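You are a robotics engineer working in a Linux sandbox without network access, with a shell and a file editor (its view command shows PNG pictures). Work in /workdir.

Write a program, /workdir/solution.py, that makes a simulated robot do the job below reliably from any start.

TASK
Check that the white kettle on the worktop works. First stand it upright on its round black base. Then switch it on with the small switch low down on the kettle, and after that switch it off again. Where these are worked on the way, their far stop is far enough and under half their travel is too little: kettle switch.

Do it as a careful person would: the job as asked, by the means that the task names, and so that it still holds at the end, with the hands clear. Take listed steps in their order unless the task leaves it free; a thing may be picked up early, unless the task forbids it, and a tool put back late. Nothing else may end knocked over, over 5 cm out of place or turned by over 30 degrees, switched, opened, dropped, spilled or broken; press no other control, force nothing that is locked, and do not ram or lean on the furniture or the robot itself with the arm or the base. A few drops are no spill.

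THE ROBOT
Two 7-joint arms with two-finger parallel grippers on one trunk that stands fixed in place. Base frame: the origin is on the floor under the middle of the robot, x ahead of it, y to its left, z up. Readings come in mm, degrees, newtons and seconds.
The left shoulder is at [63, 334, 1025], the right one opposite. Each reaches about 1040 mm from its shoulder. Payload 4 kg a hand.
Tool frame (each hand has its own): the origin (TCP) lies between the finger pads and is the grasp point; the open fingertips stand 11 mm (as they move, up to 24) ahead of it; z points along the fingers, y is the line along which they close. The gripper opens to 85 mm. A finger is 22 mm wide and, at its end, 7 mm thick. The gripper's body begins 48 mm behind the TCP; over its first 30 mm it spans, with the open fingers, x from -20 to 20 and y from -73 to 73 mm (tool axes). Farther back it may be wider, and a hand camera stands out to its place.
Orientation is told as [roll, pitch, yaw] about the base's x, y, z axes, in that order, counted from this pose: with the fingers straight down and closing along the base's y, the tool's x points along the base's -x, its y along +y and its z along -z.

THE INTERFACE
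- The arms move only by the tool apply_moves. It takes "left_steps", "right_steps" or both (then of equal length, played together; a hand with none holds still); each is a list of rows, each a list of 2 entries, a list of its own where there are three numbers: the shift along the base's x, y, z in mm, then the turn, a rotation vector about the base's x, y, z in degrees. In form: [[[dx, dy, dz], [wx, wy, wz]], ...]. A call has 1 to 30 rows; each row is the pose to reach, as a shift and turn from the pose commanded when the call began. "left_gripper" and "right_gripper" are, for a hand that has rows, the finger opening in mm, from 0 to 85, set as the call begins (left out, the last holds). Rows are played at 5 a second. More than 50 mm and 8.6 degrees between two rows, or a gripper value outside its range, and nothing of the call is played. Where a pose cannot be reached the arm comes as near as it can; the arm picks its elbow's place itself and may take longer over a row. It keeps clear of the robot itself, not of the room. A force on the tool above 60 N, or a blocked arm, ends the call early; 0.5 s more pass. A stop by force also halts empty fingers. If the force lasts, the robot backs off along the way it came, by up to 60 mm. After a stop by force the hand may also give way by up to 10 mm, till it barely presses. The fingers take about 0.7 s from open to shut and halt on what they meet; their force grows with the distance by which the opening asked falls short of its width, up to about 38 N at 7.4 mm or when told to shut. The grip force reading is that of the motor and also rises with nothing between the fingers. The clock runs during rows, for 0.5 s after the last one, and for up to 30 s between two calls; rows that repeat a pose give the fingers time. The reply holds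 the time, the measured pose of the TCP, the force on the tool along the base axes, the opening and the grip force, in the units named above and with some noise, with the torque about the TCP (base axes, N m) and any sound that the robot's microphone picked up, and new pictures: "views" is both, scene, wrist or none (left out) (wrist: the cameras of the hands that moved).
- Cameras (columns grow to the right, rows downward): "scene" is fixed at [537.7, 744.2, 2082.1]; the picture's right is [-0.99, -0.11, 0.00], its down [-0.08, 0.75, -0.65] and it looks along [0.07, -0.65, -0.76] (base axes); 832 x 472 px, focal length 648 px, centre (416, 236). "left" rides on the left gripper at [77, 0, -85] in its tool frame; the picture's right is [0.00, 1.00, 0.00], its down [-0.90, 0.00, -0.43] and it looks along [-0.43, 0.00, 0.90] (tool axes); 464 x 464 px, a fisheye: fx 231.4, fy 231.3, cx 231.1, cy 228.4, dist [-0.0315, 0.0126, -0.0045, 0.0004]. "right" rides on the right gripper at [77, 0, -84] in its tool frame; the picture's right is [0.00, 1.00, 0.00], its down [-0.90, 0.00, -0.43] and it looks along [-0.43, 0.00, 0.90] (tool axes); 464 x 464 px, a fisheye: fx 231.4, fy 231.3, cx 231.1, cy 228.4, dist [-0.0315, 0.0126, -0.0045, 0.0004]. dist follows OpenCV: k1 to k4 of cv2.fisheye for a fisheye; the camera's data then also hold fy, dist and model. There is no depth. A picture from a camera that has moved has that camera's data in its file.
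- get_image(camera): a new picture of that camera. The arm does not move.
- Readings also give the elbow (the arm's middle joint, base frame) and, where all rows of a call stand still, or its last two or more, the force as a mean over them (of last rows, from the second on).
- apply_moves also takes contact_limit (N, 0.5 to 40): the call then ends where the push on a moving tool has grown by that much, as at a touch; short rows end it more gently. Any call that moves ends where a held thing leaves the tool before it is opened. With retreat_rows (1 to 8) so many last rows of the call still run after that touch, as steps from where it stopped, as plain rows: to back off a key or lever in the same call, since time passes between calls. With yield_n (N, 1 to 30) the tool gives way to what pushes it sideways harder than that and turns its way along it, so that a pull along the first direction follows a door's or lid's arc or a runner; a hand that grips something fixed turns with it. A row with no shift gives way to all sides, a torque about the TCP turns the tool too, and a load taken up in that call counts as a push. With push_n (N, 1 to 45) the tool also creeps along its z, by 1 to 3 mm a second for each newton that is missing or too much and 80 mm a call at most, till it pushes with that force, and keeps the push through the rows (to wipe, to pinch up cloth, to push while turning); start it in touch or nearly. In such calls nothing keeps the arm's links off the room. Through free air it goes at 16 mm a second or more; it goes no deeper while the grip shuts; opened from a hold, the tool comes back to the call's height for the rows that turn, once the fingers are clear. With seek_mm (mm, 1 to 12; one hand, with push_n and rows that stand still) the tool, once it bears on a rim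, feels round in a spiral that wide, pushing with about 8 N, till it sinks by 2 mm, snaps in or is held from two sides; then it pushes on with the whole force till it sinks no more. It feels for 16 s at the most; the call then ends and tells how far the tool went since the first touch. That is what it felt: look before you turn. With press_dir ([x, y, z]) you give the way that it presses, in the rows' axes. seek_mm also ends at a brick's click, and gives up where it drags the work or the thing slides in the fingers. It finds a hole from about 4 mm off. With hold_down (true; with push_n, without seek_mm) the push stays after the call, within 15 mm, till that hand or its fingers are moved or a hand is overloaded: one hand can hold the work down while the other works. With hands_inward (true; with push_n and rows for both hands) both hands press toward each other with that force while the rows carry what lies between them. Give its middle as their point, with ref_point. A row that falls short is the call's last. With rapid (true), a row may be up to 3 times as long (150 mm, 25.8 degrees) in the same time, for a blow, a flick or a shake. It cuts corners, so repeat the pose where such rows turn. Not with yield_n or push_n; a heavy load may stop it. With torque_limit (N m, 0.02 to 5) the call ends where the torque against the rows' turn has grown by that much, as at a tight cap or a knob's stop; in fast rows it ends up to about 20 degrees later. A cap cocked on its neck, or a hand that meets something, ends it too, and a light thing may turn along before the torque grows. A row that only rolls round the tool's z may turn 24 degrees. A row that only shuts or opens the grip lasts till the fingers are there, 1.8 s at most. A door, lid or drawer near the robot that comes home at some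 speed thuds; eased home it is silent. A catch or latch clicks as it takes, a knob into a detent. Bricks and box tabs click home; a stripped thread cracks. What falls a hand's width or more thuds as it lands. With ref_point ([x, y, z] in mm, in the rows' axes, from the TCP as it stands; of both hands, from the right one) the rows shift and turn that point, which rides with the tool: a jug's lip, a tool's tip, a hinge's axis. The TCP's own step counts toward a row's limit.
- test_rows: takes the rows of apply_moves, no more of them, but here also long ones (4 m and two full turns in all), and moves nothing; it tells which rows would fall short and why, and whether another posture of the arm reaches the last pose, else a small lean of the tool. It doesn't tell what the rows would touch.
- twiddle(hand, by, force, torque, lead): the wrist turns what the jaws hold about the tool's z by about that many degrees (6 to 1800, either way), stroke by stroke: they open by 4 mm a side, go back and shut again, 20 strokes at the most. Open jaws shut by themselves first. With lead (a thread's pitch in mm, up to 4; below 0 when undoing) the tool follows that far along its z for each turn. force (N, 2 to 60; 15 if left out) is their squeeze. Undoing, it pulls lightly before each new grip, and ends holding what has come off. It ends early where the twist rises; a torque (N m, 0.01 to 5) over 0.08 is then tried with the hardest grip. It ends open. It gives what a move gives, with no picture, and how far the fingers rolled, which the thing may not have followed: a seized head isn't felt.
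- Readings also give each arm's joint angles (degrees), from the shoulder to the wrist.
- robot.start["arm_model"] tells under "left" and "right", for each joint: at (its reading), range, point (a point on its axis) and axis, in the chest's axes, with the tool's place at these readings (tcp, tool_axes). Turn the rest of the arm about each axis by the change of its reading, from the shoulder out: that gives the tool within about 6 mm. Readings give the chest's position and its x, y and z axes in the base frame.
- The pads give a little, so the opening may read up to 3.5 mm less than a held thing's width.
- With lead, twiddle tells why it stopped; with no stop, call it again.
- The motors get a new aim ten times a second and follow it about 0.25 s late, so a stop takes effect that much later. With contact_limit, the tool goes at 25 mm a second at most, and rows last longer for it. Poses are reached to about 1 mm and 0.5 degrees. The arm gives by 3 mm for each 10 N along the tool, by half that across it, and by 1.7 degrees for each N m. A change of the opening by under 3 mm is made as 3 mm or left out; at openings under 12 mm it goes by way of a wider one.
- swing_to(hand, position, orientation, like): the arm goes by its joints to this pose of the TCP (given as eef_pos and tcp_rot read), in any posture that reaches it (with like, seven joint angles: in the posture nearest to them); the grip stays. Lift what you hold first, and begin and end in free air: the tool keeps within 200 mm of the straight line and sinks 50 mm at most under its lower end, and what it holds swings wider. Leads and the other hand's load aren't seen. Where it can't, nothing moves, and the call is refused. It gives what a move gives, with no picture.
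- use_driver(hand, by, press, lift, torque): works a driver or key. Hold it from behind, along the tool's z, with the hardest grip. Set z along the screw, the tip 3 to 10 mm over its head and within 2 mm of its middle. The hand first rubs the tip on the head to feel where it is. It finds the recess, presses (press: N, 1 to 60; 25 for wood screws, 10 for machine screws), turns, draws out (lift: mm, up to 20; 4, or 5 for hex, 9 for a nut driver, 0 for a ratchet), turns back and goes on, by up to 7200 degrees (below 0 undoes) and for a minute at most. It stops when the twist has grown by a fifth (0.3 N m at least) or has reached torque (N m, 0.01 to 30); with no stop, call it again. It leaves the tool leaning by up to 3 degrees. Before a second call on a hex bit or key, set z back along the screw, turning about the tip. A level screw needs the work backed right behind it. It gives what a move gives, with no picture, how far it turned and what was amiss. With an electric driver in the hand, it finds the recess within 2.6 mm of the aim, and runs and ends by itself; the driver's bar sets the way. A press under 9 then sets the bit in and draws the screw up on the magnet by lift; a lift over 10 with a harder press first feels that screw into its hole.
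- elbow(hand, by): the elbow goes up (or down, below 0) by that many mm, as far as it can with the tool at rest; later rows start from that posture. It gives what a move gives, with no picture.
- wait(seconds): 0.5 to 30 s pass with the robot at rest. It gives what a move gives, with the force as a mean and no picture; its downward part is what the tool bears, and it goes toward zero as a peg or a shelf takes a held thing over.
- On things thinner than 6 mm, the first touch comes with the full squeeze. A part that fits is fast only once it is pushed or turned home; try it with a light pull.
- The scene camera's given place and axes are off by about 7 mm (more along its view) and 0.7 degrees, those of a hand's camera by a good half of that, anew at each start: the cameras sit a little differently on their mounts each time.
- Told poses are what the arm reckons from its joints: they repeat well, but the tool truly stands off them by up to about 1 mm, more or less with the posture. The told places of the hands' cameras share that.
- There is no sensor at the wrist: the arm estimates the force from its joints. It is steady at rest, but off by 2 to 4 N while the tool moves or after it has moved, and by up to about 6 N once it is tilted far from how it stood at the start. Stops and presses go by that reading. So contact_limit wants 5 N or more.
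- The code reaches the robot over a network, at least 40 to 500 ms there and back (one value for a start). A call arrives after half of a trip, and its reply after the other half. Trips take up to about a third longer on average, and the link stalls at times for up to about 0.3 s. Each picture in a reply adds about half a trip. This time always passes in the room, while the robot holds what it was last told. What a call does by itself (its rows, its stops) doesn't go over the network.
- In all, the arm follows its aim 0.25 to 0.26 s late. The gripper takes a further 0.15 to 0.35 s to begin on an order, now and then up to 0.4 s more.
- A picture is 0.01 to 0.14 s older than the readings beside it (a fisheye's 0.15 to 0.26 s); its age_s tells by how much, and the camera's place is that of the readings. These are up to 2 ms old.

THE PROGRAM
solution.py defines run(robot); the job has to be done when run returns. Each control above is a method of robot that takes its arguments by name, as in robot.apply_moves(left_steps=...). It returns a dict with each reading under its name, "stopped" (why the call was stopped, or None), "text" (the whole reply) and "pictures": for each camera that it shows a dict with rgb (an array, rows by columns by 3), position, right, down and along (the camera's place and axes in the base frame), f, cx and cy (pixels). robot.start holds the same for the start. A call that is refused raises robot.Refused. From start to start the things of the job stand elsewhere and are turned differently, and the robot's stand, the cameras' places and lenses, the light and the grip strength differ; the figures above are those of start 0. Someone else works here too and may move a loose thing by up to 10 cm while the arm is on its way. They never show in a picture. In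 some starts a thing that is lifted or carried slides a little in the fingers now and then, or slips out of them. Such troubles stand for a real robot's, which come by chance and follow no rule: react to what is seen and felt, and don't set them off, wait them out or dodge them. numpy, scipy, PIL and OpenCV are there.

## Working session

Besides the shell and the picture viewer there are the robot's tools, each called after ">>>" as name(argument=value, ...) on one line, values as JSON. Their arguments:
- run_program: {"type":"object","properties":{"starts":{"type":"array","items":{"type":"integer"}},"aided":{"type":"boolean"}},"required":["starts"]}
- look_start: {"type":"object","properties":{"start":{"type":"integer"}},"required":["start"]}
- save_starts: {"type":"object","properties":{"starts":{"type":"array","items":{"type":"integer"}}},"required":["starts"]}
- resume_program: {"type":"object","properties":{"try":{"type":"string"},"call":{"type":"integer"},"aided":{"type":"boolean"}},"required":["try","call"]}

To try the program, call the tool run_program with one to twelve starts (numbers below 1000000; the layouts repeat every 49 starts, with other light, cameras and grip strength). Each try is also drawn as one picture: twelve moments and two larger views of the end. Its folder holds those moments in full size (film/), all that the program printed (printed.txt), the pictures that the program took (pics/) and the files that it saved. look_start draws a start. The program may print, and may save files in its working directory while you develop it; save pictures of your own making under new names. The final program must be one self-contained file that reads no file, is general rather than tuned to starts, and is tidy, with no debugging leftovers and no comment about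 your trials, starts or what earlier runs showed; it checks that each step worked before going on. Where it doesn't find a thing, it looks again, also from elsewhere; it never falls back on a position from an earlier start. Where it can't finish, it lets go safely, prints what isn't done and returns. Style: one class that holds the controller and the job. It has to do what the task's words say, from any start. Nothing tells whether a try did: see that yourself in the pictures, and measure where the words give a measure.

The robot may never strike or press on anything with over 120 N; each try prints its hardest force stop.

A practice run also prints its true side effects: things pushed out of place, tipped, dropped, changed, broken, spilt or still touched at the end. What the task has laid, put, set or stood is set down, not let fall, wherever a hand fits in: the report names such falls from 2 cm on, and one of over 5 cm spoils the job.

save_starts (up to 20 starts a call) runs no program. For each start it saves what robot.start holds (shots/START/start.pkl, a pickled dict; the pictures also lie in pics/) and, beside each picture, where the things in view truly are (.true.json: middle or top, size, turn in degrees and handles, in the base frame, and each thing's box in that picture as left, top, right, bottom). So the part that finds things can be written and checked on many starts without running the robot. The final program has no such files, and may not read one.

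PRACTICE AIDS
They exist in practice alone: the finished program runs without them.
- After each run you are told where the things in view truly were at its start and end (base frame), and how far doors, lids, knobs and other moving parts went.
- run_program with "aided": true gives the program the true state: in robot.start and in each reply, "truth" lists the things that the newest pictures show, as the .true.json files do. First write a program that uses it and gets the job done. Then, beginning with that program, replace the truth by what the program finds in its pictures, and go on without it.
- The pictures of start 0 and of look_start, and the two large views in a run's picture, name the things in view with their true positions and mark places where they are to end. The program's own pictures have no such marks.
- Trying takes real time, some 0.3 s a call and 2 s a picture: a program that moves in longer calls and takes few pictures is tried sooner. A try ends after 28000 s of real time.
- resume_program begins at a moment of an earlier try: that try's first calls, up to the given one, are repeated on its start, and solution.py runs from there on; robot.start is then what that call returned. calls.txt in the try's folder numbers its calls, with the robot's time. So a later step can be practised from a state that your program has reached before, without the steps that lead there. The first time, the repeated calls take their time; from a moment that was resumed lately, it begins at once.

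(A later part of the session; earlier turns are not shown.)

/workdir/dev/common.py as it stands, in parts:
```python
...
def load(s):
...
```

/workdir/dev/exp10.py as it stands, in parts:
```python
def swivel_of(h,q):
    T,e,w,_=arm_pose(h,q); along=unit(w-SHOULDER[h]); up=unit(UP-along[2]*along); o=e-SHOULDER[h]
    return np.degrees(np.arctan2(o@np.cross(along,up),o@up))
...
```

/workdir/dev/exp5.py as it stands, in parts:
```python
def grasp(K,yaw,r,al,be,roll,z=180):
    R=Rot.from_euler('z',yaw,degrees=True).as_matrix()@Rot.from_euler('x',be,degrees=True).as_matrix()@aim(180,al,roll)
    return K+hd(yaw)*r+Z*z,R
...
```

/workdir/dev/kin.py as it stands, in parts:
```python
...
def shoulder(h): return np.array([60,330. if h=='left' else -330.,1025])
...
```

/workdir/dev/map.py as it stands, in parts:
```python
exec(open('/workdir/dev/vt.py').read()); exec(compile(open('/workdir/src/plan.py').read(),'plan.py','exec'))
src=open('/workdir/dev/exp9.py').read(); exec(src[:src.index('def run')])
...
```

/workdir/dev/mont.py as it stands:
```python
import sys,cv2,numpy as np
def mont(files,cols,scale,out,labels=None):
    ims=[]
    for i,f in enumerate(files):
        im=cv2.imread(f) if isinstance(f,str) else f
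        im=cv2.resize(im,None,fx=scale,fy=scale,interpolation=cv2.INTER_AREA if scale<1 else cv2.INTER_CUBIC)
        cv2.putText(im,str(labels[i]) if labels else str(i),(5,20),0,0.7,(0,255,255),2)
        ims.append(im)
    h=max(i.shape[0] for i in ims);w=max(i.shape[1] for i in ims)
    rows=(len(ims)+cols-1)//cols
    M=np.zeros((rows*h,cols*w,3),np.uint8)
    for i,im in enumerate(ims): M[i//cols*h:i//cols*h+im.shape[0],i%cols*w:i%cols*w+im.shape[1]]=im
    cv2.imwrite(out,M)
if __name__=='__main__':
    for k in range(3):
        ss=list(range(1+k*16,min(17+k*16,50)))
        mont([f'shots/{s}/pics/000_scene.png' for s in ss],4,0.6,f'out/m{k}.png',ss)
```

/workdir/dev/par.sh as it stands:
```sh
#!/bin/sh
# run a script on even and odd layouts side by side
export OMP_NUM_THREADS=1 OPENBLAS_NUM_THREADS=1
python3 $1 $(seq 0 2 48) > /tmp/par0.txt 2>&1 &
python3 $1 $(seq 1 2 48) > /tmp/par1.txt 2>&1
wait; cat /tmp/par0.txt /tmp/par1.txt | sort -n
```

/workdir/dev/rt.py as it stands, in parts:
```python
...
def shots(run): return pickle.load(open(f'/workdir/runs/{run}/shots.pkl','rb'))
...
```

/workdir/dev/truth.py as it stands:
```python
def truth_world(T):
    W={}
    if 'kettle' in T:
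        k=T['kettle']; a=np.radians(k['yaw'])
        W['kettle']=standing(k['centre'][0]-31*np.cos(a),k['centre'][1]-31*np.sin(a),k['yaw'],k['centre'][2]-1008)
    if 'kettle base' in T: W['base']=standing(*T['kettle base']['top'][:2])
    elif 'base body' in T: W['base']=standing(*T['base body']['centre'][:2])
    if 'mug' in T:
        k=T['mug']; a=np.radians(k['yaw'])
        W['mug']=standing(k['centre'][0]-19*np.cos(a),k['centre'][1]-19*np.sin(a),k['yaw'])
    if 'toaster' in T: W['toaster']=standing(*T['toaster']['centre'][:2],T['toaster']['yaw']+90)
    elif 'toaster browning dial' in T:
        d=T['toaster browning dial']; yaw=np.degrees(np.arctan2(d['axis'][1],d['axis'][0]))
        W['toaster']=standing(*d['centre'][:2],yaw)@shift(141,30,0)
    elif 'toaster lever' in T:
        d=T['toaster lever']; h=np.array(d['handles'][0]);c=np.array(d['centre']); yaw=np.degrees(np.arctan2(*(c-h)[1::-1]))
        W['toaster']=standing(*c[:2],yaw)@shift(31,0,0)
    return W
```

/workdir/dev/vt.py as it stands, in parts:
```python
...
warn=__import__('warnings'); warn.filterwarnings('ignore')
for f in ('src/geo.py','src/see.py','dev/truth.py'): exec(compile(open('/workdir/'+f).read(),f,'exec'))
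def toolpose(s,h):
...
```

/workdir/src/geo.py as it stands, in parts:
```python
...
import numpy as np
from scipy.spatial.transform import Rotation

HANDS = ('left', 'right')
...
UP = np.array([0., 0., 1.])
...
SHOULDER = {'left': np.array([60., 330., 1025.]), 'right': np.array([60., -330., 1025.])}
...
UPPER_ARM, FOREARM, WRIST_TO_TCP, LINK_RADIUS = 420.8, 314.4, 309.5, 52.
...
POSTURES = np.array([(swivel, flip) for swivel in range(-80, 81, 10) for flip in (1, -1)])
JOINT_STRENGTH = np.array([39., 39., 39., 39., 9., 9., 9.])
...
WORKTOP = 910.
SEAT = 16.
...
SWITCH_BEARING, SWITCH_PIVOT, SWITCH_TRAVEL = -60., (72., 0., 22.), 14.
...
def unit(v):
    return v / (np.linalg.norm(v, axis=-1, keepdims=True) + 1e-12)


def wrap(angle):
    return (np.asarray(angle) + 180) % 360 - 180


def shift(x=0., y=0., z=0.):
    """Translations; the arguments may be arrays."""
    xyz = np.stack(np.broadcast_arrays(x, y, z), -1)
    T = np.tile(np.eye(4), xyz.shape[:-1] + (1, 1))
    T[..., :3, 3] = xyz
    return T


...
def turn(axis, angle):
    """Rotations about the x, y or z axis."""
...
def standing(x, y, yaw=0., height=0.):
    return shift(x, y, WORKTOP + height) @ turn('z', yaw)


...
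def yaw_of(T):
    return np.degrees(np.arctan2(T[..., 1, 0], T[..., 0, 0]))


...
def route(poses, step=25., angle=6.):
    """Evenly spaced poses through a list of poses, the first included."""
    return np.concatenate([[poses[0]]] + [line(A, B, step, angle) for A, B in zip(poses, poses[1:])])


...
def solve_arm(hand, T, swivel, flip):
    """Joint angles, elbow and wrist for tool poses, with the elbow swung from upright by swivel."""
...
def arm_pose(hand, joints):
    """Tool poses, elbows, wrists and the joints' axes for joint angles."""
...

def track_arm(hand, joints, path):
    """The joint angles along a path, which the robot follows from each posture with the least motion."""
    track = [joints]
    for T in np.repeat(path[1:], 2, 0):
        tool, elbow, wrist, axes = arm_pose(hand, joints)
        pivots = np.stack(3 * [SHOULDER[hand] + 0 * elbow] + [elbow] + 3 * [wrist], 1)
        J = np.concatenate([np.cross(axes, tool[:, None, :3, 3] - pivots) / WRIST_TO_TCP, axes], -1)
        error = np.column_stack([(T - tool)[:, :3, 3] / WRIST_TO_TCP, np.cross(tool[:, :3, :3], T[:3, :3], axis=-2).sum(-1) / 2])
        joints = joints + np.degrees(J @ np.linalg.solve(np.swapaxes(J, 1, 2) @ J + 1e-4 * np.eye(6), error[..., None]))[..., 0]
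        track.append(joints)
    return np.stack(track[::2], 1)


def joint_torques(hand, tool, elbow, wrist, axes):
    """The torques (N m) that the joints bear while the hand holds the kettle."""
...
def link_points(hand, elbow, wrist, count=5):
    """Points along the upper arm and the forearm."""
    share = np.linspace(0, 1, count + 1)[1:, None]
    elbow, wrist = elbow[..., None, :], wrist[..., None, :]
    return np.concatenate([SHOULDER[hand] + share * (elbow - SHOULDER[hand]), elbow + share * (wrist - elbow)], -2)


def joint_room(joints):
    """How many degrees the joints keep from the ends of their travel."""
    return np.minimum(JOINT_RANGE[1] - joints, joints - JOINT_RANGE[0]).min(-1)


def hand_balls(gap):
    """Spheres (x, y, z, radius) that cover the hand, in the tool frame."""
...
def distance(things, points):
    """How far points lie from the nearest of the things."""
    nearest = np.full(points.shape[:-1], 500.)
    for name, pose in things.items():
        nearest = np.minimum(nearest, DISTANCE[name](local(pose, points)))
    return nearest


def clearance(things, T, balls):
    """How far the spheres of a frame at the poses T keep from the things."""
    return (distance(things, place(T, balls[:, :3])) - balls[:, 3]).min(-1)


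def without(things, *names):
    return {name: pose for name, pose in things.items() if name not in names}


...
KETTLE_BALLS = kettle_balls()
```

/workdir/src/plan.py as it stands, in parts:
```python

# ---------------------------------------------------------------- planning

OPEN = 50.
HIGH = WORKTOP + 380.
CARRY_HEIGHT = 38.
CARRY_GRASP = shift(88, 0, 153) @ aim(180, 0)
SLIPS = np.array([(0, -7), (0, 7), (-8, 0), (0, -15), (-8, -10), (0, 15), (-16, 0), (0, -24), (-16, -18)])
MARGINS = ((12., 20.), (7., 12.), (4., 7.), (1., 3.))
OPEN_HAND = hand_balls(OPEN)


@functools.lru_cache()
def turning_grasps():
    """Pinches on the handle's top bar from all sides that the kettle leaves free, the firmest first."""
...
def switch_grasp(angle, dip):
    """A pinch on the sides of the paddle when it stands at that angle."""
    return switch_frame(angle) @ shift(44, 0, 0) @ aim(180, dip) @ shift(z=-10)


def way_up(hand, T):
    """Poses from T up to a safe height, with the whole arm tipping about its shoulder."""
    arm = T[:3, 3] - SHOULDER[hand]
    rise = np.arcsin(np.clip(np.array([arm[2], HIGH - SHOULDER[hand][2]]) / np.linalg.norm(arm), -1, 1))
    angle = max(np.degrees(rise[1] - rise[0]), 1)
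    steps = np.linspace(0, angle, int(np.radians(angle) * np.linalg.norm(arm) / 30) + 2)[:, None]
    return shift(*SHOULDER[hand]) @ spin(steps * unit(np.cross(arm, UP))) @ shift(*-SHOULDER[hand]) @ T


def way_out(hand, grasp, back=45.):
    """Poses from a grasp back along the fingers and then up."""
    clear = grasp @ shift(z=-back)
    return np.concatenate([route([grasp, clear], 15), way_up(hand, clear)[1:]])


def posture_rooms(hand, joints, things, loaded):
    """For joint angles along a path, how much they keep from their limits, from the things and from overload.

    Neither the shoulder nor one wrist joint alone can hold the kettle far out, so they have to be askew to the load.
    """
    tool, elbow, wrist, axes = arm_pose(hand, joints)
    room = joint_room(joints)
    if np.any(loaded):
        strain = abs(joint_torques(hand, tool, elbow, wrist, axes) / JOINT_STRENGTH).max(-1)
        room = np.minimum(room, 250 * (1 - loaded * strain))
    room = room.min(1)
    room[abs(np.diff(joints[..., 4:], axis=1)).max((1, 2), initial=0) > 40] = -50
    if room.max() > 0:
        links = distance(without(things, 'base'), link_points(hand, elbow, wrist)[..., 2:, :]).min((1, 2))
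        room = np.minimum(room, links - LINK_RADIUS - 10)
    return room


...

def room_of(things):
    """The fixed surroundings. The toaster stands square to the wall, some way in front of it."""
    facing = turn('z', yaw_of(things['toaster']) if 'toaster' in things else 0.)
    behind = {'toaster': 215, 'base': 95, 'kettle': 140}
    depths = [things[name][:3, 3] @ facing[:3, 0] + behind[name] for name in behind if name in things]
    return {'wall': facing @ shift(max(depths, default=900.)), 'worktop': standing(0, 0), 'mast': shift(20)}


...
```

```bash
cd /workdir && rm -rf src_bak2 && cp -r src src_bak2 && python3 - <<'EOF'
import sys; sys.path.insert(0,'dev')
from common import load
for s in (5,39,43,7,0,9):
    d,T=load(s); print(s,T.get('base body'),T.get('kettle base'))
EOF
grep -h "commanded pose" runs/017_start9/calls.txt | head -2; python3 - <<'EOF'
import pickle
sh=pickle.load(open('/workdir/runs/017_start9/shots.pkl','rb'))
print(sh[8]['state']['text'][:100]); 
EOF
head -c 600 runs/017_start9/calls.txt
```

```text
5 None {'name': 'kettle base', 'top': [956.0, 131.0, 930.0], 'size': [20.0, 20.0], 'yaw': -166.0}
39 None {'name': 'kettle base', 'top': [944.0, 191.0, 928.0], 'size': [20.0, 20.0], 'yaw': 128.0}
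43 None {'name': 'kettle base', 'top': [853.0, 227.0, 931.0], 'size': [20.0, 20.0], 'yaw': -44.0}
7 None {'name': 'kettle base', 'top': [904.0, 51.0, 916.0], 'size': [20.0, 20.0], 'yaw': 80.0}
0 None {'name': 'kettle base', 'top': [965.0, 116.0, 927.0], 'size': [20.0, 20.0], 'yaw': 54.0}
9 None {'name': 'kettle base', 'top': [894.0, 185.0, 927.0], 'size': [20.0, 20.0], 'yaw': -78.0}
taken
1 7.7 s swing_to
2 19.6 s swing_to
3 20.0 s get_image
4 20.6 s get_image
5 21.1 s get_image
6 31.5 s swing_to
7 34.2 s swing_to
8 37.7 s swing_to
9 38.1 s get_image
10 38.6 s get_image
11 39.2 s get_image
12 50.2 s apply_moves
13 50.6 s get_image
14 51.1 s get_image
15 51.7 s get_image
16 54.8 s apply_moves
17 56.8 s apply_moves
18 58.8 s apply_moves
19 59.2 s get_image
20 59.8 s get_image
21 60.3 s get_image
22 64.2 s apply_moves
23 64.5 s get_image
24 65.1 s get_image
25 65.6 s get_image
26 70.8 s apply_moves
27 71.2 s get_image
28 71.7 s get_image
29 72.2 s get_image
30 74.1 s apply_moves
3
```

```bash
cd /workdir && python3 - <<'EOF'
s=open('src/plan.py').read()
head=s[:s.index('def posture_rooms')]
tail=s[s.index('def room_of(things):'):]
head=head.replace("MARGINS = ((12., 20.), (7., 12.), (4., 7.), (1., 3.))\n","")
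head=head.replace("OPEN_HAND = hand_balls(OPEN)\n","OPEN_HAND = hand_balls(OPEN)\nLATTICE_STEP, YAWS = 25., np.arange(0, 360, 10)\nAMPLE = 12.\n")
head=head.replace("# ---------------------------------------------------------------- planning\n","""# ---------------------------------------------------------------- planning
# A motion's room is the least that it keeps from any limit, scaled so that AMPLE is comfortable and 0 is none.
""")
mid='''def price(room):
    return 1 + (AMPLE / np.maximum(room, 0.05)) ** 2


def posture_room(hand, joints, things):
    """The room that postures leave to the joints and to the arm's links."""
    _, elbow, wrist, _ = arm_pose(hand, joints)
    links = distance(without(things, 'base'), link_points(hand, elbow, wrist)[..., 2:, :]).min(-1)
    return np.minimum(joint_room(joints), links - LINK_RADIUS - 10)


def load_room(hand, joints):
    """The room that postures leave to the motors while the hand holds the kettle.

    Neither the shoulder nor one wrist joint alone can hold it far out, so they have to be askew to the load.
    """
    return 250 * (1 - abs(joint_torques(hand, *arm_pose(hand, joints)) / JOINT_STRENGTH).max(-1))


def hand_room(poses, things):
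    """The room that the open hand has among everything but the kettle."""
    near = {name: things[name] for name in ('worktop', 'base')}
    return np.minimum(0.6 * clearance(without(things, 'kettle', *near), poses, OPEN_HAND),
                      4 * clearance(near, poses, OPEN_HAND) - 8)


def kettle_room(poses, things):
    """The room that the kettle has among the things. It may leave a tight place in which it stands."""
    room = np.inf
    for name, pose in without(things, 'kettle', 'worktop').items():
        gap, now = (clearance({name: pose}, T, KETTLE_BALLS) for T in (poses, things['kettle']))
        room = np.minimum(room, (gap + max(4 - now, 0)) * (2 if name in ('base', 'wall') else 0.6))
    return room


def way_room(way, things):
    """The room that the hand has on a way out of a grasp."""
    off_kettle = clearance({'kettle': things['kettle']}, way[2:], OPEN_HAND).min()
    return min(hand_room(way, things).min(), 6 * off_kettle - 6)


def track_room(hand, tracks, things):
    """The room that an arm has along runs of postures. There is none where its wrist has to whirl round."""
    smooth = abs(np.diff(tracks[..., 4:], axis=-2)).max((-1, -2)) < 40
    return np.where(smooth, posture_room(hand, tracks, things).min(-1), -50)


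def postures_along(hand, path, things, need):
    """The best postures for the empty hand's path, and their room.

    The elbow is taken to keep its swivel. Where that comes near the needed room, the way that it drifts is worked out.
    """
    tracks = solve_arm(hand, path[None], POSTURES[:, :1, None], POSTURES[:, 1:])[0]
    room = track_room(hand, tracks, things)
    if room.max() > need - 3:
        tracks = track_arm(hand, tracks[:, 0], path)
        room = track_room(hand, tracks, things)
    inward = np.maximum(POSTURES[:, 0] * np.sign(SHOULDER[hand][1]), 0)
    liking = -0.06 * abs(POSTURES[:, 0]) - 0.1 * inward - 0.01 * abs(tracks[:, 0, 4:]).sum(1)
    best = np.argmax(np.minimum(room, 25) + liking + 100 * (room > need))
    return tracks[best], room[best]


def rough_room(hand, paths):
    """For each of many paths, how much room the joints have along it at best."""
    return joint_room(solve_arm(hand, paths[None], POSTURES[:, :1, None, None], POSTURES[:, 1:, None])[0]).min(2).max(0)


def plan_switch(things, roughly=False):
    """The hand, and its dip, with the most room to work the switch."""
    plans = [{'room': 0.}]
    for hand in HANDS:
        for dip in (46, 40, 53):
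            stroke = things['kettle'] @ switch_grasp(np.linspace(0, SWITCH_TRAVEL + 4, 4), dip)
            way = way_out(hand, stroke[0])
            room = min(way_room(way, things), hand_room(stroke, things).min(), 2 * AMPLE - abs(dip - 46))
            if room > plans[-1]['room']:
                postures, free = postures_along(hand, np.concatenate([way[::-1], stroke[1:]]), things, 500 if roughly else 0)
                if free > plans[-1]['room']:
                    plans.append({'do': 'switch', 'hand': hand, 'dip': dip, 'postures': postures, 'room': min(room, free)})
    return plans[-1]


def plan_stroke(things, angle, need):
    """A pinch with which one hand can turn the kettle about its own axis by that angle."""
    poses = things['kettle'] @ turn('z', np.linspace(0, angle, int(abs(angle) / 6) + 2))
    for grasps in np.array_split(turning_grasps(), 12):
        strokes = poses @ grasps[:, None]
        rooms = {hand: rough_room(hand, strokes[:, [0, len(poses) // 2, -1]]) for hand in HANDS}
        for i, hand in ((i, hand) for i in range(len(grasps)) for hand in HANDS if rooms[hand][i] > need):
            way_in, way_off = way_out(hand, strokes[i, 0]), way_out(hand, strokes[i, -1])
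            if min(hand_room(strokes[i], things).min(), way_room(way_in, things),
                   way_room(way_off, {**things, 'kettle': poses[-1]})) > need:
                path = np.concatenate([way_in[::-1], strokes[i, 1:], way_off[1:]])
                postures, room = postures_along(hand, path, without(things, 'kettle'), need)
                if room > need:
                    return {'do': 'turn', 'hand': hand, 'grasp': grasps[i], 'postures': postures, 'angle': angle}
    return None


def plan_turn(things, angle):
    """A turn of the kettle where it stands, by that angle or by a part of it."""
    parts = [angle] + [angle * share for share in (0.6, 0.35) if abs(angle) > 40]
    return next(filter(None, (plan_stroke(things, part, need) for need in (AMPLE, 7, 3) for part in parts)), None)


def plan_carry(hand, things, poses, postures, onto_base):
    """The carrying of the kettle through poses and postures, with the hand's ways to it and from it."""
    ends = things['kettle'], shift(z=onto_base * SEAT - CARRY_HEIGHT) @ poses[-1]
    tracks = []
    for kettle, joints in zip(ends, postures[[0, -1]]):
        way, there = way_out(hand, kettle @ CARRY_GRASP), {**things, 'kettle': kettle}
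        tracks.append(track_arm(hand, solve_arm(hand, way[:1], swivel_of(hand, joints), np.sign(joints[5]))[0], way)[0])
        if min(way_room(way, there), track_room(hand, tracks[-1], there)) < 1:
            return None
    return {'do': 'carry', 'hand': hand, 'grasp': CARRY_GRASP, 'postures': np.concatenate([tracks[0][::-1], postures, tracks[1]]),
            'route': poses, 'swivels': swivel_of(hand, postures), 'onto base': onto_base}


def seat_of(base, yaw):
    """The kettle's pose on the base."""
    return standing(*base[:2, 3], yaw, SEAT)


def lattice(things):
    """A grid for the kettle that holds its own spot, as the first, and the base's, as the second.

    Gives the cells, the kettle's poses in them, yaw by yaw, and whether it may be stood there.
    No spot lies nearer than these two to the worktop's edge.
    """
    start, goal, inward = things['kettle'][:2, 3], things['base'][:2, 3], things['wall'][:2, 0]
    span, along = np.linalg.norm(goal - start), unit(goal - start + 1e-3)
    count = int(span / LATTICE_STEP) + 1
    cells = [(0, 0), (count, 0)]
    cells = np.array(cells + [(i, j) for i in range(-2, count + 3) for j in range(-6, 7) if (i, j) not in cells])
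    ahead = np.interp(cells[:, 0], (-2, 0, count, count + 2), (-2 * LATTICE_STEP, 0, span, span + 2 * LATTICE_STEP))
    spots = start + np.outer(ahead, along) + np.outer(cells[:, 1] * LATTICE_STEP, (-along[1], along[0]))
    depth = (spots - start) @ inward
    stops = (cells % 2 == 0).all(1) & (abs(cells[:, 1]) <= 2) & (depth > 30) & (np.linalg.norm(spots - goal, axis=1) > 185)
    heights = np.zeros(len(spots))
    stops[:2], heights[:2] = True, (things['kettle'][2, 3] - WORKTOP, SEAT)
    poses = standing(spots[:, :1], spots[:, 1:], yaw_of(things['kettle']) + YAWS, heights[:, None])
    keep = depth > min(0, depth[1]) - 1
    return cells[keep], poses[keep], stops[keep]


def holds(hand, things, cells, poses, stops):
    """The ways in which a hand can hold the kettle over the lattice.

    Gives for each the spot, the yaw and the posture, the price of taking the kettle up or leaving it so,
    and the pairs of them that are one step apart, with that step's price.
    The elbow keeps to one side, where it can be steered. Over the base the arm may sag, as the base then bears the kettle.
    """
    lifted = poses.copy()
    lifted[..., 2, 3] = WORKTOP + CARRY_HEIGHT
    swivels = POSTURES[abs(POSTURES[:, 0]) > 15]
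    spot, yaw = np.nonzero(joint_room(solve_arm(hand, lifted @ CARRY_GRASP, 0, 1)[0] * np.eye(7)[3] + 75 * (1 - np.eye(7)[3])) > 0)
    room = np.minimum(hand_room(lifted[spot, yaw] @ CARRY_GRASP, things), kettle_room(lifted[spot, yaw], without(things, 'base')))
    joints = solve_arm(hand, lifted[spot, yaw, None] @ CARRY_GRASP, swivels[:, :1], swivels[:, 1])[0]
    pose, swivel = np.nonzero((joint_room(joints) > 0) & (room[:, None] > 0))
    spot, yaw, joints = spot[pose], yaw[pose], joints[pose, swivel]
    load = load_room(hand, joints)
    over_base = np.linalg.norm(poses[spot, 0, :2, 3] - things['base'][:2, 3], axis=1) < 55
    room = np.min([room[pose], posture_room(hand, joints, without(things, 'kettle')),
                   np.maximum(load, over_base * (2 + load / 8))], 0)
    spot, yaw, swivel, joints, room = (values[room > 0.5] for values in (spot, yaw, swivel, joints, room))

    ends = np.flatnonzero(stops[spot])
    grasps = poses[spot[ends], yaw[ends]] @ CARRY_GRASP @ shift(z=[[0], [-45]])
    empty = solve_arm(hand, grasps, swivels[swivel[ends], :1], swivels[swivel[ends], 1])[0]
    free = np.minimum(hand_room(grasps, things), posture_room(hand, empty, without(things, 'kettle'))).min(0)
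    taking = np.full(len(spot), np.inf)
    taking[ends] = 4 + 2 * (price(free) + price(room[ends]))

    places = np.column_stack([cells[spot] + 10, yaw, swivels[swivel] * (0.1, 2) + 10])
    a, b = cKDTree(places, boxsize=(999, 999, len(YAWS), 999, 999)).query_pairs(1.8, output_type='ndarray').T
    steps = (0.3 + (np.linalg.norm(joints[a] - joints[b], axis=1) / 15) ** 2) * (price(room[a]) + price(room[b])) / 2
    return spot, yaw, joints, taking, (a, b, steps)


def plan_next(things, seated):
    """The first step on the cheapest way to the kettle standing on its base with the switch in reach, or None.

    The way leads through a graph whose nodes are the kettle standing, being turned, and being held by either hand.
    """
    cells, poses, stops = lattice(things)
    seat = 0 if seated else 1
    if seated:
        cells, poses, stops = cells[:1], poses[:1], stops[:1]
    stands = np.arange(len(poses) * len(YAWS)).reshape(len(poses), -1)
    turns, done = stands + stands.size, 2 * stands.size
    room = kettle_room(poses, things)
    room[seat] = kettle_room(poses[seat], without(things, 'base'))
    switches = [plan_switch({**things, 'kettle': pose}, roughly=True)['room'] for pose in poses[seat]]
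    edges = [(stands[seat], done, 4 * price(np.array(switches))), (stands[stops], turns[stops], 7),
             (turns[stops], np.roll(turns[stops], 1, 1), 0.2 * (price(room) + np.roll(price(room), 1, 1))[stops])]
    held = []
    for hand in () if seated else HANDS:
        spot, yaw, joints, taking, (a, b, steps) = holds(hand, things, cells, poses, stops)
        nodes = done + 1 + len(held) + np.arange(len(spot))
        edges += [(nodes[a], nodes[b], steps), (stands[spot, yaw], nodes, taking + price(room[spot, yaw]))]
        held += zip([hand] * len(spot), spot, yaw, joints)
    a, b, cost = np.concatenate([np.reshape(np.broadcast_arrays(*edge), (3, -1)) for edge in edges], 1)
    for _ in range(12):
        usable = cost < 2000
        graph = csr_matrix((cost[usable], (a[usable].astype(int), b[usable].astype(int))), (done + 1 + len(held),) * 2)
        onward = dijkstra(graph, False, done, return_predecessors=True)[1]
        way = [0, onward[0]]
        while way[-1] >= stands.size and way[-1] != done:
            way.append(onward[way[-1]])
        if way[1] < 0:
            break
        if way[1] == done:
            plan, doubted = plan_switch(things), way
        elif way[1] < done:
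            plan, doubted = plan_turn(things, wrap(np.diff(YAWS[np.array(way[1:-1]) - stands.size])).sum()), way[1:3]
        else:
            hands, spot, yaw, joints = map(np.array, zip(*(held[node - done - 1] for node in way[1:-1])))
            lifted = standing(*poses[spot, yaw, :2, 3].T, yaw_of(poses[spot, yaw]), CARRY_HEIGHT)
            plan, doubted = plan_carry(str(hands[0]), things, lifted, joints, spot[-1] == seat), way[:2]
        if plan and 'do' in plan:
            return plan
        cost[np.isin(a, doubted) & np.isin(b, doubted)] = np.inf
    return None


'''
open('src/plan.py','w').write(head+mid+tail)
g=open('src/geo.py').read()
g=g.replace("from scipy.spatial.transform import Rotation\n","from scipy.sparse import csr_matrix\nfrom scipy.sparse.csgraph import dijkstra\nfrom scipy.spatial import cKDTree\nfrom scipy.spatial.transform import Rotation\n")
g=g.replace('''def track_arm(''','''def swivel_of(hand, joints):
    """How far the elbow is swung from upright, about the line from the shoulder to the wrist."""
    _, elbow, wrist, _ = arm_pose(hand, joints)
    along, out = unit(wrist - SHOULDER[hand]), elbow - SHOULDER[hand]
    up = unit(UP - along[..., 2:] * along)
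    return np.degrees(np.arctan2((out * np.cross(along, up)).sum(-1), (out * up).sum(-1)))


def track_arm(''')
open('src/geo.py','w').write(g)
EOF
cat > dev/feas.py <<'EOF'
exec(open('/workdir/dev/vt.py').read()); exec(compile(open('/workdir/src/plan.py').read(),'plan.py','exec'))
import os
Ws=pickle.load(open('/workdir/dev/worlds.pkl','rb'))
def carry_rooms(p,W):
    h=p['hand']; n=len(p['route']); J=np.array([solve_arm(h,T@CARRY_GRASP,s,f)[0] for T,s in zip(p['route'],p['swivels']) for f in (1,-1)]).reshape(n,2,7)
    return 'j%.0f t%.0f h%.0f k%.0f'%(posture_room(h,p['postures'],without(W,'kettle')).min(),load_room(h,J[:,0]).min(),hand_room(arm_pose(h,p['postures'])[0],W).min(),kettle_room(p['route'],without(W,'base')).min())
def sim(s,W,note=''):
    W=dict(W); out=[]; t=time.time(); K=W['kettle']; R=room_of(W); rng=np.random.default_rng(s); seated=False
    for i in range(8):
        p=plan_next({**W,**R},seated)
        if p is None: out.append('FAIL'); break
        if p['do']=='turn':
            g=p['grasp']; out.append(f"turn {p['hand'][0]} {p['angle']:.0f}"+(f" lean{np.degrees(np.arcsin(abs(g[2,1]))):.0f}" if abs(g[2,1])>.01 else '')); W['kettle']=W['kettle']@turn('z',p['angle']+rng.normal()*1.)
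        elif p['do']=='carry':
            E=p['route'][-1]; seated=p['onto base']; r=carry_rooms(p,{**W,**R})
            W['kettle']=seat_of(W['base'],yaw_of(E)) if seated else standing(*E[:2,3],yaw_of(E))
            out.append(f"{'carry' if seated else 'hop'} {p['hand'][0]} {yaw_of(p['route'][0])%360:.0f}>{yaw_of(W['kettle'])%360:.0f} sw{p['swivels'][0]:.0f}>{p['swivels'][-1]:.0f} n{len(p['route'])} {r}")
        else: out.append(f"sw {p['hand'][0]} {p['dip']} {p['room']:.0f}"); break
    else: out.append('LOOP')
    print(s,note,' | '.join(out),'%.0fs'%(time.time()-t),flush=True)
if __name__=='__main__':
    for s in [int(a) for a in sys.argv[1:]] or range(49): sim(s,Ws[s])
EOF
OMP_NUM_THREADS=1 python3 dev/feas.py 9 0 42 34
```

```text
9  carry l 177>187 sw-20>-20 n15 j15 t12 h20 k21 | sw l 46 21 3s
0  turn r -120 | turn r -10 | carry l 151>151 sw-40>-60 n22 j12 t21 h23 k36 | turn l 40 | sw l 46 24 10s
42  turn r 120 | turn l 60 | carry l 168>168 sw-20>-40 n20 j3 t11 h11 k32 | turn l 20 | sw l 46 24 9s
34  turn r 20 | carry r 238>188 sw-20>-80 n19 j6 t-6 h31 k30 | turn r 40 lean10 | sw l 46 24 5s
```

```bash
cd /workdir && dev/par.sh dev/feas.py | cut -c1-200
```

```text
0  turn r -120 | turn r -10 | carry l 151>151 sw-40>-60 n22 j12 t21 h23 k36 | turn l 40 | sw l 46 24 10s
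1  turn r 170 lean40 | carry l 172>192 sw-20>-20 n17 j12 t14 h15 k32 | sw l 46 24 6s
2  turn l 78 lean40 | turn l 50 | carry l 172>172 sw-40>-40 n14 j10 t37 h17 k26 | sw l 46 24 5s
3  turn r -110 | turn r -60 | carry l 110>150 sw-80>-80 n23 j13 t26 h28 k34 | turn l 40 | sw l 46 24 10s
4  carry l 171>191 sw-40>-40 n12 j25 t25 h12 k26 | sw l 46 24 2s
5  turn r -90 | carry l 189>169 sw-20>-50 n20 j8 t14 h12 k31 | turn l 20 | sw l 46 24 6s
6  turn r -90 | carry r 170>180 sw20>20 n11 j5 t14 h38 k45 | turn r 30 | sw l 46 24 4s
7  turn r -120 | carry l 165>175 sw-30>-50 n21 j2 t11 h17 k23 | sw l 46 19 6s
8  turn r -90 | carry l 172>172 sw-20>-50 n11 j13 t9 h28 k46 | sw l 46 20 4s
9  carry l 177>187 sw-20>-20 n15 j15 t12 h20 k21 | sw l 46 21 2s
10  turn l 40 | carry l 177>177 sw-20>-40 n13 j7 t11 h21 k39 | sw l 46 24 4s
11  turn r 40 | carry l 108>188 sw30>80 n25 j11 t25 h11 k27 | sw l 46 23 7s
12  turn r -40 | carry r 231>201 sw80>80 n13 j16 t9 h27 k28 | sw l 46 22 4s
13  turn r -110 lean10 | carry r 186>196 sw20>60 n14 j5 t10 h8 k24 | sw l 53 15 5s
14  turn l -150 | carry l 262>262 sw30>30 n21 j3 t35 h24 k35 | sw l 53 17 5s
15  turn l 20 | carry l 181>181 sw-20>-20 n16 j5 t14 h12 k31 | sw l 46 24 5s
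16  turn r -120 lean20 | carry l 184>184 sw-20>-20 n12 j8 t27 h17 k23 | sw l 46 23 4s
17  turn r 130 lean40 | carry r 219>199 sw80>80 n12 j15 t12 h29 k34 | turn r 30 | sw l 46 24 4s
18  carry l 201>191 sw-20>-50 n17 j2 t10 h13 k27 | sw l 46 24 3s
19  carry l 144>184 sw50>50 n8 j12 t23 h9 k44 | sw l 46 24 2s
20  turn r 160 | turn l -10 | turn l 10 | turn l -10 | turn l 10 | turn l -10 | turn l 10 | turn l -10 | LOOP 20s
21  turn r 84 lean20 | turn l 70 | carry l 158>178 sw-50>-50 n13 j22 t9 h17 k30 | sw l 46 24 6s
22  carry l 172>182 sw-40>-40 n14 j12 t17 h10 k29 | sw l 46 13 2s
23  turn r 120 lean10 | carry r 230>210 sw80>80 n16 j10 t7 h5 k26 | turn r 20 lean10 | sw l 46 24 5s
24  carry l 171>191 sw-40>-40 n14 j21 t19 h5 k22 | sw l 46 24 2s
25  turn r 130 lean20 | carry l 132>142 sw-80>-80 n16 j12 t19 h29 k24 | turn l 50 | sw l 46 24 5s
26  turn r -80 | carry l 177>177 sw-30>-30 n12 j17 t31 h8 k14 | sw l 46 24 4s
27  turn l 90 | carry l 173>193 sw-30>-50 n20 j1 t9 h6 k23 | sw l 46 24 6s
28  turn r -60 | carry l 205>205 sw20>30 n13 j3 t16 h56 k36 | sw l 46 24 4s
29  turn r -120 lean10 | carry l 126>186 sw30>70 n18 j13 t29 h26 k29 | sw l 46 22 5s
30  turn l 70 lean70 | turn l 78 lean40 | carry l 154>164 sw-70>-70 n16 j24 t23 h29 k39 | turn l 30 | sw l 46 24 7s
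31  turn r 80 | carry l 109>139 sw-80>-80 n21 j20 t38 h16 k24 | turn l 50 | sw l 46 23 6s
32  turn r 80 | carry r 229>189 sw-30>-70 n16 j8 t10 h45 k35 | sw l 46 17 4s
33  turn l 140 lean20 | carry r 238>208 sw80>80 n15 j16 t12 h20 k33 | sw l 53 10 5s
34  turn r 20 | carry r 238>188 sw-20>-80 n19 j6 t-6 h31 k30 | turn r 40 lean10 | sw l 46 24 5s
35  turn r 160 lean10 | turn l 10 | turn l -10 | turn l -10 | turn l 10 | turn l -10 | turn l 10 | turn l -10 | LOOP 23s
36  carry r 157>197 sw20>40 n13 j4 t18 h10 k35 | sw l 53 9 2s
37  turn r -84 lean50 | turn r -50 | carry l 192>192 sw-20>-20 n9 j20 t18 h26 k36 | sw l 53 15 5s
38  turn r -96 | turn l -70 | carry l 115>195 sw20>80 n20 j5 t21 h24 k30 | sw l 46 24 9s
39  turn l -50 | hop r 255>255 sw80>70 n5 j20 t28 h37 k19 | turn r -30 | turn l -30 | turn l 30 | turn l -30 | turn l 30 | turn r 10 | LOOP 18s
40  turn r -170 | turn r -10 | turn r 10 | turn r 10 | turn r -10 | turn r 10 | turn r -10 | turn r -20 | LOOP 18s
41  turn r 108 | carry l 103>123 sw-80>-80 n18 j26 t49 h10 k31 | turn l 50 | sw l 46 24 6s
42  turn r 120 | turn l 60 | carry l 168>168 sw-20>-40 n20 j3 t11 h11 k32 | turn l 20 | sw l 46 24 9s
43  turn l 100 lean10 | carry l 129>129 sw-30>-30 n16 j21 t35 h59 k28 | turn l 50 | sw l 46 24 4s
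44  turn r 170 lean30 | turn l 10 | turn l -10 | turn l 10 | turn l -10 | turn l 10 | turn l -10 | turn l 10 | LOOP 18s
45  carry l 168>168 sw-20>-20 n12 j15 t14 h6 k10 | sw l 46 24 2s
46  turn r -110 | carry r 254>234 sw20>30 n15 j16 t18 h21 k37 | turn r 30 lean30 | sw l 46 24 5s
47  turn r -90 | carry l 190>170 sw-20>-40 n20 j2 t24 h15 k17 | sw l 46 23 4s
48  carry l 152>152 sw-50>-70 n18 j17 t18 h26 k34 | turn l 40 | sw l 46 20 3s
```

```bash
cd /workdir && cat > dev/t1.py <<'EOF'
exec(open('/workdir/dev/feas.py').read().split("if __name__")[0])
np.set_printoptions(suppress=True,precision=0,linewidth=200)
_pc=plan_carry
def plan_carry(hand,things,poses,postures,onto):
    ends = things['kettle'], shift(z=onto * SEAT - CARRY_HEIGHT) @ poses[-1]
    for kettle, joints in zip(ends, postures[[0, -1]]):
        way, there = way_out(hand, kettle @ CARRY_GRASP), {**things, 'kettle': kettle}
        tr=track_arm(hand, solve_arm(hand, way[:1], swivel_of(hand, joints), np.sign(joints[5]))[0], way)[0]
        _,e,w,_=arm_pose(hand,tr); L={n:distance({n:there[n]},link_points(hand,e,w)[...,2:,:]).min(-1)-LINK_RADIUS-10 for n in without(there,'base')}
        n=min(L,key=lambda n:L[n].min())
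        print('   ',hand,'yaw%.0f sw%.0f'%(yaw_of(kettle),swivel_of(hand,joints)),'way %.0f'%way_room(way,there),'jr',joint_room(tr)[[0,3,-1]],tr[joint_room(tr).argmin()],n,L[n][[0,3,-1]],{n:round(clearance({n:there[n]},way,OPEN_HAND).min()) for n in ('mug','toaster','mast')})
    return _pc(hand,things,poses,postures,onto)
for s,a in ((20,160),(35,160),(40,-170),(44,170),(27,90),(7,-120),(18,0),(47,-90)):
    W=dict(Ws[s]); W.update(room_of(W)); W['kettle']=W['kettle']@turn('z',a); print(s,W['kettle'][:2,3])
    import io,contextlib
    f=io.StringIO()
    with contextlib.redirect_stdout(f): plan_next(W,False)
    print('\n'.join(f.getvalue().split('\n')[:2]))
EOF
python3 dev/t1.py
```

```text
20 [ 553. -126.]
    left yaw174 sw-20 way -3 jr [19. 15.  9.] [  62.   23.  -32.  113.  -67. -108.   33.] mast [ 67.  39. -17.] {'mug': 285, 'toaster': 230, 'mast': -5}
    left yaw174 sw-20 way 44 jr [46. 38. 38.] [ 10.  27. -31. 107. -28. -69.  31.] mug [ 94. 111. 201.] {'mug': 74, 'toaster': 175, 'mast': 315}
35 [ 556. -103.]
    left yaw173 sw-20 way -9 jr [18. 13.  8.] [  59.   21.  -34.  119.  -67. -109.   30.] mast [ 59.  16. -23.] {'mug': 250, 'toaster': 263, 'mast': -15}
    left yaw-177 sw-50 way 16 jr [42. 36. 35.] [ -7.  58. -62. 101. -24. -82.  59.] mug [ 56.  70. 184.] {'mug': 27, 'toaster': 256, 'mast': 355}
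40 [ 517. -172.]
    left yaw179 sw-20 way 26 jr [15. 12.  6.] [  72.   30.  -28.   96.  -72. -111.   41.] mast [ 54.  34. -30.] {'mug': 290, 'toaster': 227, 'mast': 44}
    left yaw169 sw-20 way 35 jr [43. 37. 35.] [ 16.  25. -32. 110. -30. -72.  31.] mug [ 99. 118. 215.] {'mug': 59, 'toaster': 200, 'mast': 267}
44 [567.  -4.]
    left yaw176 sw-20 way 4 jr [15. 10.  3.] [  53.   16.  -37.  132.  -69. -114.   21.] mast [60. 17. -1.] {'mug': 241, 'toaster': 246, 'mast': 7}
    left yaw-174 sw-20 way 14 jr [32. 25. 25.] [ -4.  20. -35. 120. -30. -77.  27.] mug [ 84. 114. 206.] {'mug': 23, 'toaster': 248, 'mast': 318}
27 [ 563. -142.]
    left yaw172 sw-20 way 3 jr [21. 17. 12.] [  60.   24.  -32.  113.  -64. -105.   34.] mast [77. 48. -6.] {'mug': 272, 'toaster': 192, 'mast': 6}
    left yaw-168 sw-50 way 10 jr [31. 26. 24.] [ -6.  50. -66. 100. -30. -93.  60.] mug [ 74.  92. 204.] {'mug': 16, 'toaster': 283, 'mast': 337}
7 [ 530. -246.]
    left yaw165 sw-30 way 18 jr [19. 13. 11.] [  57.   32.  -44.  103.  -56. -106.   44.] mast [86. 52.  2.] {'mug': 306, 'toaster': 198, 'mast': 30}
    left yaw175 sw-50 way 17 jr [46. 39. 39.] [ -4.  59. -61. 101. -22. -78.  59.] mug [ 39.  56. 171.] {'mug': 29, 'toaster': 262, 'mast': 340}
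18 [643.  51.]
    left yaw-159 sw-20 way 62 jr [13.  9.  2.] [  52.   27.  -29.  102.  -75. -115.   37.] mast [162. 132.  75.] {'mug': 137, 'toaster': 215, 'mast': 103}
    left yaw-169 sw-50 way 13 jr [41. 34. 34.] [-14.  58. -62. 101. -25. -83.  59.] mug [ 30.  49. 168.] {'mug': 22, 'toaster': 297, 'mast': 393}
47 [613.  68.]
    left yaw-169 sw-20 way 21 jr [14.  9.  2.] [  49.   19.  -34.  122.  -74. -115.   26.] mast [111.  68.  27.] {'mug': 163, 'toaster': 242, 'mast': 35}
    left yaw171 sw-40 way 14 jr [19. 11. 11.] [-69.  28. -77. 134.  13. -68.  23.] worktop [107. 107. 209.] {'mug': 24, 'toaster': 408, 'mast': 399}
```

```bash
cd /workdir && python3 - <<'EOF'
s=open('src/plan.py').read()
s=s.replace('''    """Poses from T up to a safe height, with the whole arm tipping about its shoulder."""
''','''    """Poses from T up to a safe height. A level hand rises straight, any other tips with the arm about the shoulder."""
    if abs(T[2, 2]) < 0.25:
        return route([T, shift(z=max(HIGH - T[2, 3], 1)) @ T], 30)
''')
a=s.index('def plan_carry'); b=s.index('def seat_of')
s=s[:a]+'''def plan_carry(hand, things, poses, postures, onto_base):
    """The carrying of the kettle through poses and postures, with the hand's ways to it and from it."""
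    swivels = swivel_of(hand, postures)
    way_in, way_off = (solve_arm(hand, way_out(hand, kettle @ CARRY_GRASP), swivels[end], np.sign(postures[end, 5]))[0]
                       for end, kettle in ((0, things['kettle']), (-1, shift(z=-CARRY_HEIGHT) @ poses[-1])))
    return {'do': 'carry', 'hand': hand, 'grasp': CARRY_GRASP, 'postures': np.concatenate([way_in[::-1], postures, way_off]),
            'route': poses, 'swivels': swivels, 'onto base': onto_base}


'''+s[b:]
s=s.replace('''    grasps = poses[spot[ends], yaw[ends]] @ CARRY_GRASP @ shift(z=[[0], [-45]])
''','''    grasps = shift(z=[[0], [0], [225]]) @ poses[spot[ends], yaw[ends]] @ CARRY_GRASP @ shift(z=[[0], [-45], [-45]])
''')
a=s.index("        if way[1] == done:"); b=s.index("def room_of(things)")
s=s[:a]+'''        if way[1] > done:
            hands, spot, yaw, joints = map(np.array, zip(*(held[node - done - 1] for node in way[1:-1])))
            lifted = standing(*poses[spot, yaw, :2, 3].T, yaw_of(poses[spot, yaw]), CARRY_HEIGHT)
            return plan_carry(str(hands[0]), things, lifted, joints, spot[-1] == seat)
        if way[1] == done:
            plan, doubted = plan_switch(things), way
        else:
            plan, doubted = plan_turn(things, wrap(np.diff(YAWS[np.array(way[1:-1]) - stands.size])).sum()), way[1:3]
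        if plan and 'do' in plan:
            return plan
        cost[np.isin(a, doubted) & np.isin(b, doubted)] = np.inf
    return None


'''+s[b:]
open('src/plan.py','w').write(s)
EOF
dev/par.sh dev/feas.py | cut -c1-200
```

```text
0  turn r -120 | carry l 161>161 sw-30>-50 n22 j14 t14 h21 k31 | turn l 30 | sw l 46 24 7s
1  turn r 170 lean40 | carry l 172>192 sw-20>-20 n17 j17 t14 h12 k32 | sw l 46 24 6s
2  turn l 78 lean40 | turn l 50 | carry l 172>172 sw-40>-40 n14 j10 t37 h13 k26 | sw l 46 24 5s
3  turn r -130 | turn r -40 | carry l 110>150 sw-80>-80 n23 j13 t26 h28 k34 | turn l 40 | sw l 46 24 10s
4  carry l 171>191 sw-40>-40 n12 j25 t25 h6 k26 | sw l 46 24 2s
5  turn r -110 | carry l 169>169 sw-30>-50 n16 j-4 t14 h2 k31 | turn l 20 | sw l 46 24 5s
6  turn r -90 | carry r 170>180 sw20>20 n11 j13 t14 h53 k45 | turn r 30 | sw l 46 24 4s
7  turn r -120 | carry l 165>175 sw-30>-50 n21 j14 t11 h8 k23 | sw l 46 19 6s
8  turn r -90 | carry l 172>172 sw-20>-50 n11 j17 t9 h44 k46 | sw l 46 20 4s
9  carry l 177>187 sw-20>-20 n15 j19 t12 h16 k21 | sw l 46 21 3s
10  carry r 138>178 sw-20>-40 n14 j9 t7 h49 k16 | sw l 46 24 2s
11  turn r 40 | carry l 108>188 sw30>80 n25 j-5 t25 h2 k27 | sw l 46 23 7s
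12  turn r -40 | carry r 231>201 sw80>80 n13 j16 t9 h27 k28 | sw l 46 22 4s
13  turn r -110 lean10 | carry l 186>176 sw-20>-40 n14 j10 t12 h21 k24 | sw l 46 24 5s
14  turn l -160 | carry l 252>252 sw30>30 n21 j4 t16 h46 k34 | sw l 46 24 5s
15  turn l 20 | carry l 181>181 sw-20>-20 n16 j9 t14 h6 k31 | sw l 46 24 5s
16  turn r -120 lean20 | carry l 184>184 sw-20>-20 n12 j15 t27 h13 k23 | sw l 46 23 4s
17  turn r 130 lean40 | carry r 219>199 sw80>80 n12 j15 t12 h29 k34 | turn r 30 | sw l 46 24 4s
18  carry l 201>191 sw-20>-50 n17 j10 t10 h7 k27 | sw l 46 24 3s
19  carry l 144>184 sw50>50 n8 j12 t23 h3 k44 | sw l 46 24 2s
20  turn r 160 | carry l 174>174 sw-20>-20 n16 j14 t10 h22 k32 | sw l 46 24 5s
21  turn r 130 lean20 | carry l 132>182 sw50>80 n13 j24 t24 h22 k23 | sw l 53 15 4s
22  carry l 172>182 sw-40>-40 n14 j13 t17 h4 k29 | sw l 46 13 2s
23  turn r 120 lean10 | carry r 230>180 sw-20>-80 n19 j10 t7 h43 k26 | turn r 50 lean10 | sw l 46 24 5s
24  carry l 171>191 sw-40>-40 n14 j21 t19 h-3 k22 | sw l 46 24 2s
25  turn r 150 lean30 | carry l 152>152 sw-50>-60 n16 j10 t18 h9 k24 | turn l 40 | sw l 46 24 5s
26  turn r -80 | carry l 177>177 sw-30>-30 n12 j17 t31 h1 k14 | sw l 46 24 4s
27  turn l 90 | carry l 173>193 sw-20>-50 n20 j16 t9 h6 k27 | sw l 46 24 6s
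28  turn r -60 | carry l 205>205 sw20>30 n13 j10 t16 h50 k36 | sw l 46 24 4s
29  turn r -120 lean10 | carry l 126>186 sw30>70 n18 j13 t29 h19 k29 | sw l 46 22 5s
30  turn l 70 lean70 | turn l 78 lean40 | carry l 154>164 sw-70>-70 n16 j24 t23 h29 k39 | turn l 30 | sw l 46 24 7s
31  turn r 80 | carry l 109>189 sw20>40 n22 j7 t14 h11 k39 | sw l 46 22 6s
32  turn r 80 | carry r 229>189 sw-30>-70 n16 j10 t10 h45 k35 | sw l 46 17 4s
33  turn l 140 lean20 | carry r 238>188 sw-20>-70 n17 j15 t13 h38 k36 | sw l 53 17 5s
34  turn r 20 | carry r 238>188 sw-20>-80 n19 j13 t-6 h31 k30 | turn r 40 lean10 | sw l 46 24 5s
35  turn r 160 lean10 | carry l 172>182 sw-20>-50 n19 j14 t12 h9 k35 | sw l 46 24 6s
36  carry r 157>197 sw20>40 n13 j11 t18 h10 k35 | sw l 53 9 2s
37  turn r -84 lean50 | turn r -50 | carry l 192>192 sw-20>-20 n9 j23 t18 h22 k36 | sw l 53 15 5s
38  turn r -96 | carry l 184>174 sw-20>-40 n22 j1 t16 h5 k29 | turn l 20 | sw l 46 24 7s
39  turn l -50 | hop r 255>215 sw-20>-30 n12 j9 t19 h39 k32 | carry l 215>205 sw40>50 n10 j26 t19 h55 k34 | sw l 46 24 7s
40  turn r 160 | carry l 148>168 sw-40>-40 n15 j7 t27 h26 k26 | sw l 46 23 5s
41  turn r 108 | carry l 103>123 sw-80>-80 n18 j26 t49 h10 k31 | turn l 50 | sw l 46 24 6s
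42  turn r 120 | carry l 109>189 sw20>70 n21 j11 t20 h19 k26 | sw l 46 24 6s
43  turn l 100 lean10 | carry l 129>129 sw-40>-40 n16 j28 t29 h55 k28 | turn l 50 | sw l 46 24 4s
44  turn r 170 lean30 | carry l 177>187 sw-20>-20 n16 j11 t18 h12 k31 | sw l 46 24 5s
45  carry r 168>178 sw20>20 n11 j9 t11 h21 k10 | sw l 53 17 2s
46  turn r -110 | carry r 254>234 sw30>30 n15 j27 t18 h21 k37 | turn r 30 lean30 | sw l 46 24 5s
47  turn r -90 | carry l 190>170 sw-20>-40 n20 j11 t24 h11 k17 | sw l 46 23 4s
48  carry l 152>152 sw-50>-70 n18 j17 t18 h26 k34 | turn l 40 | sw l 46 20 4s
```

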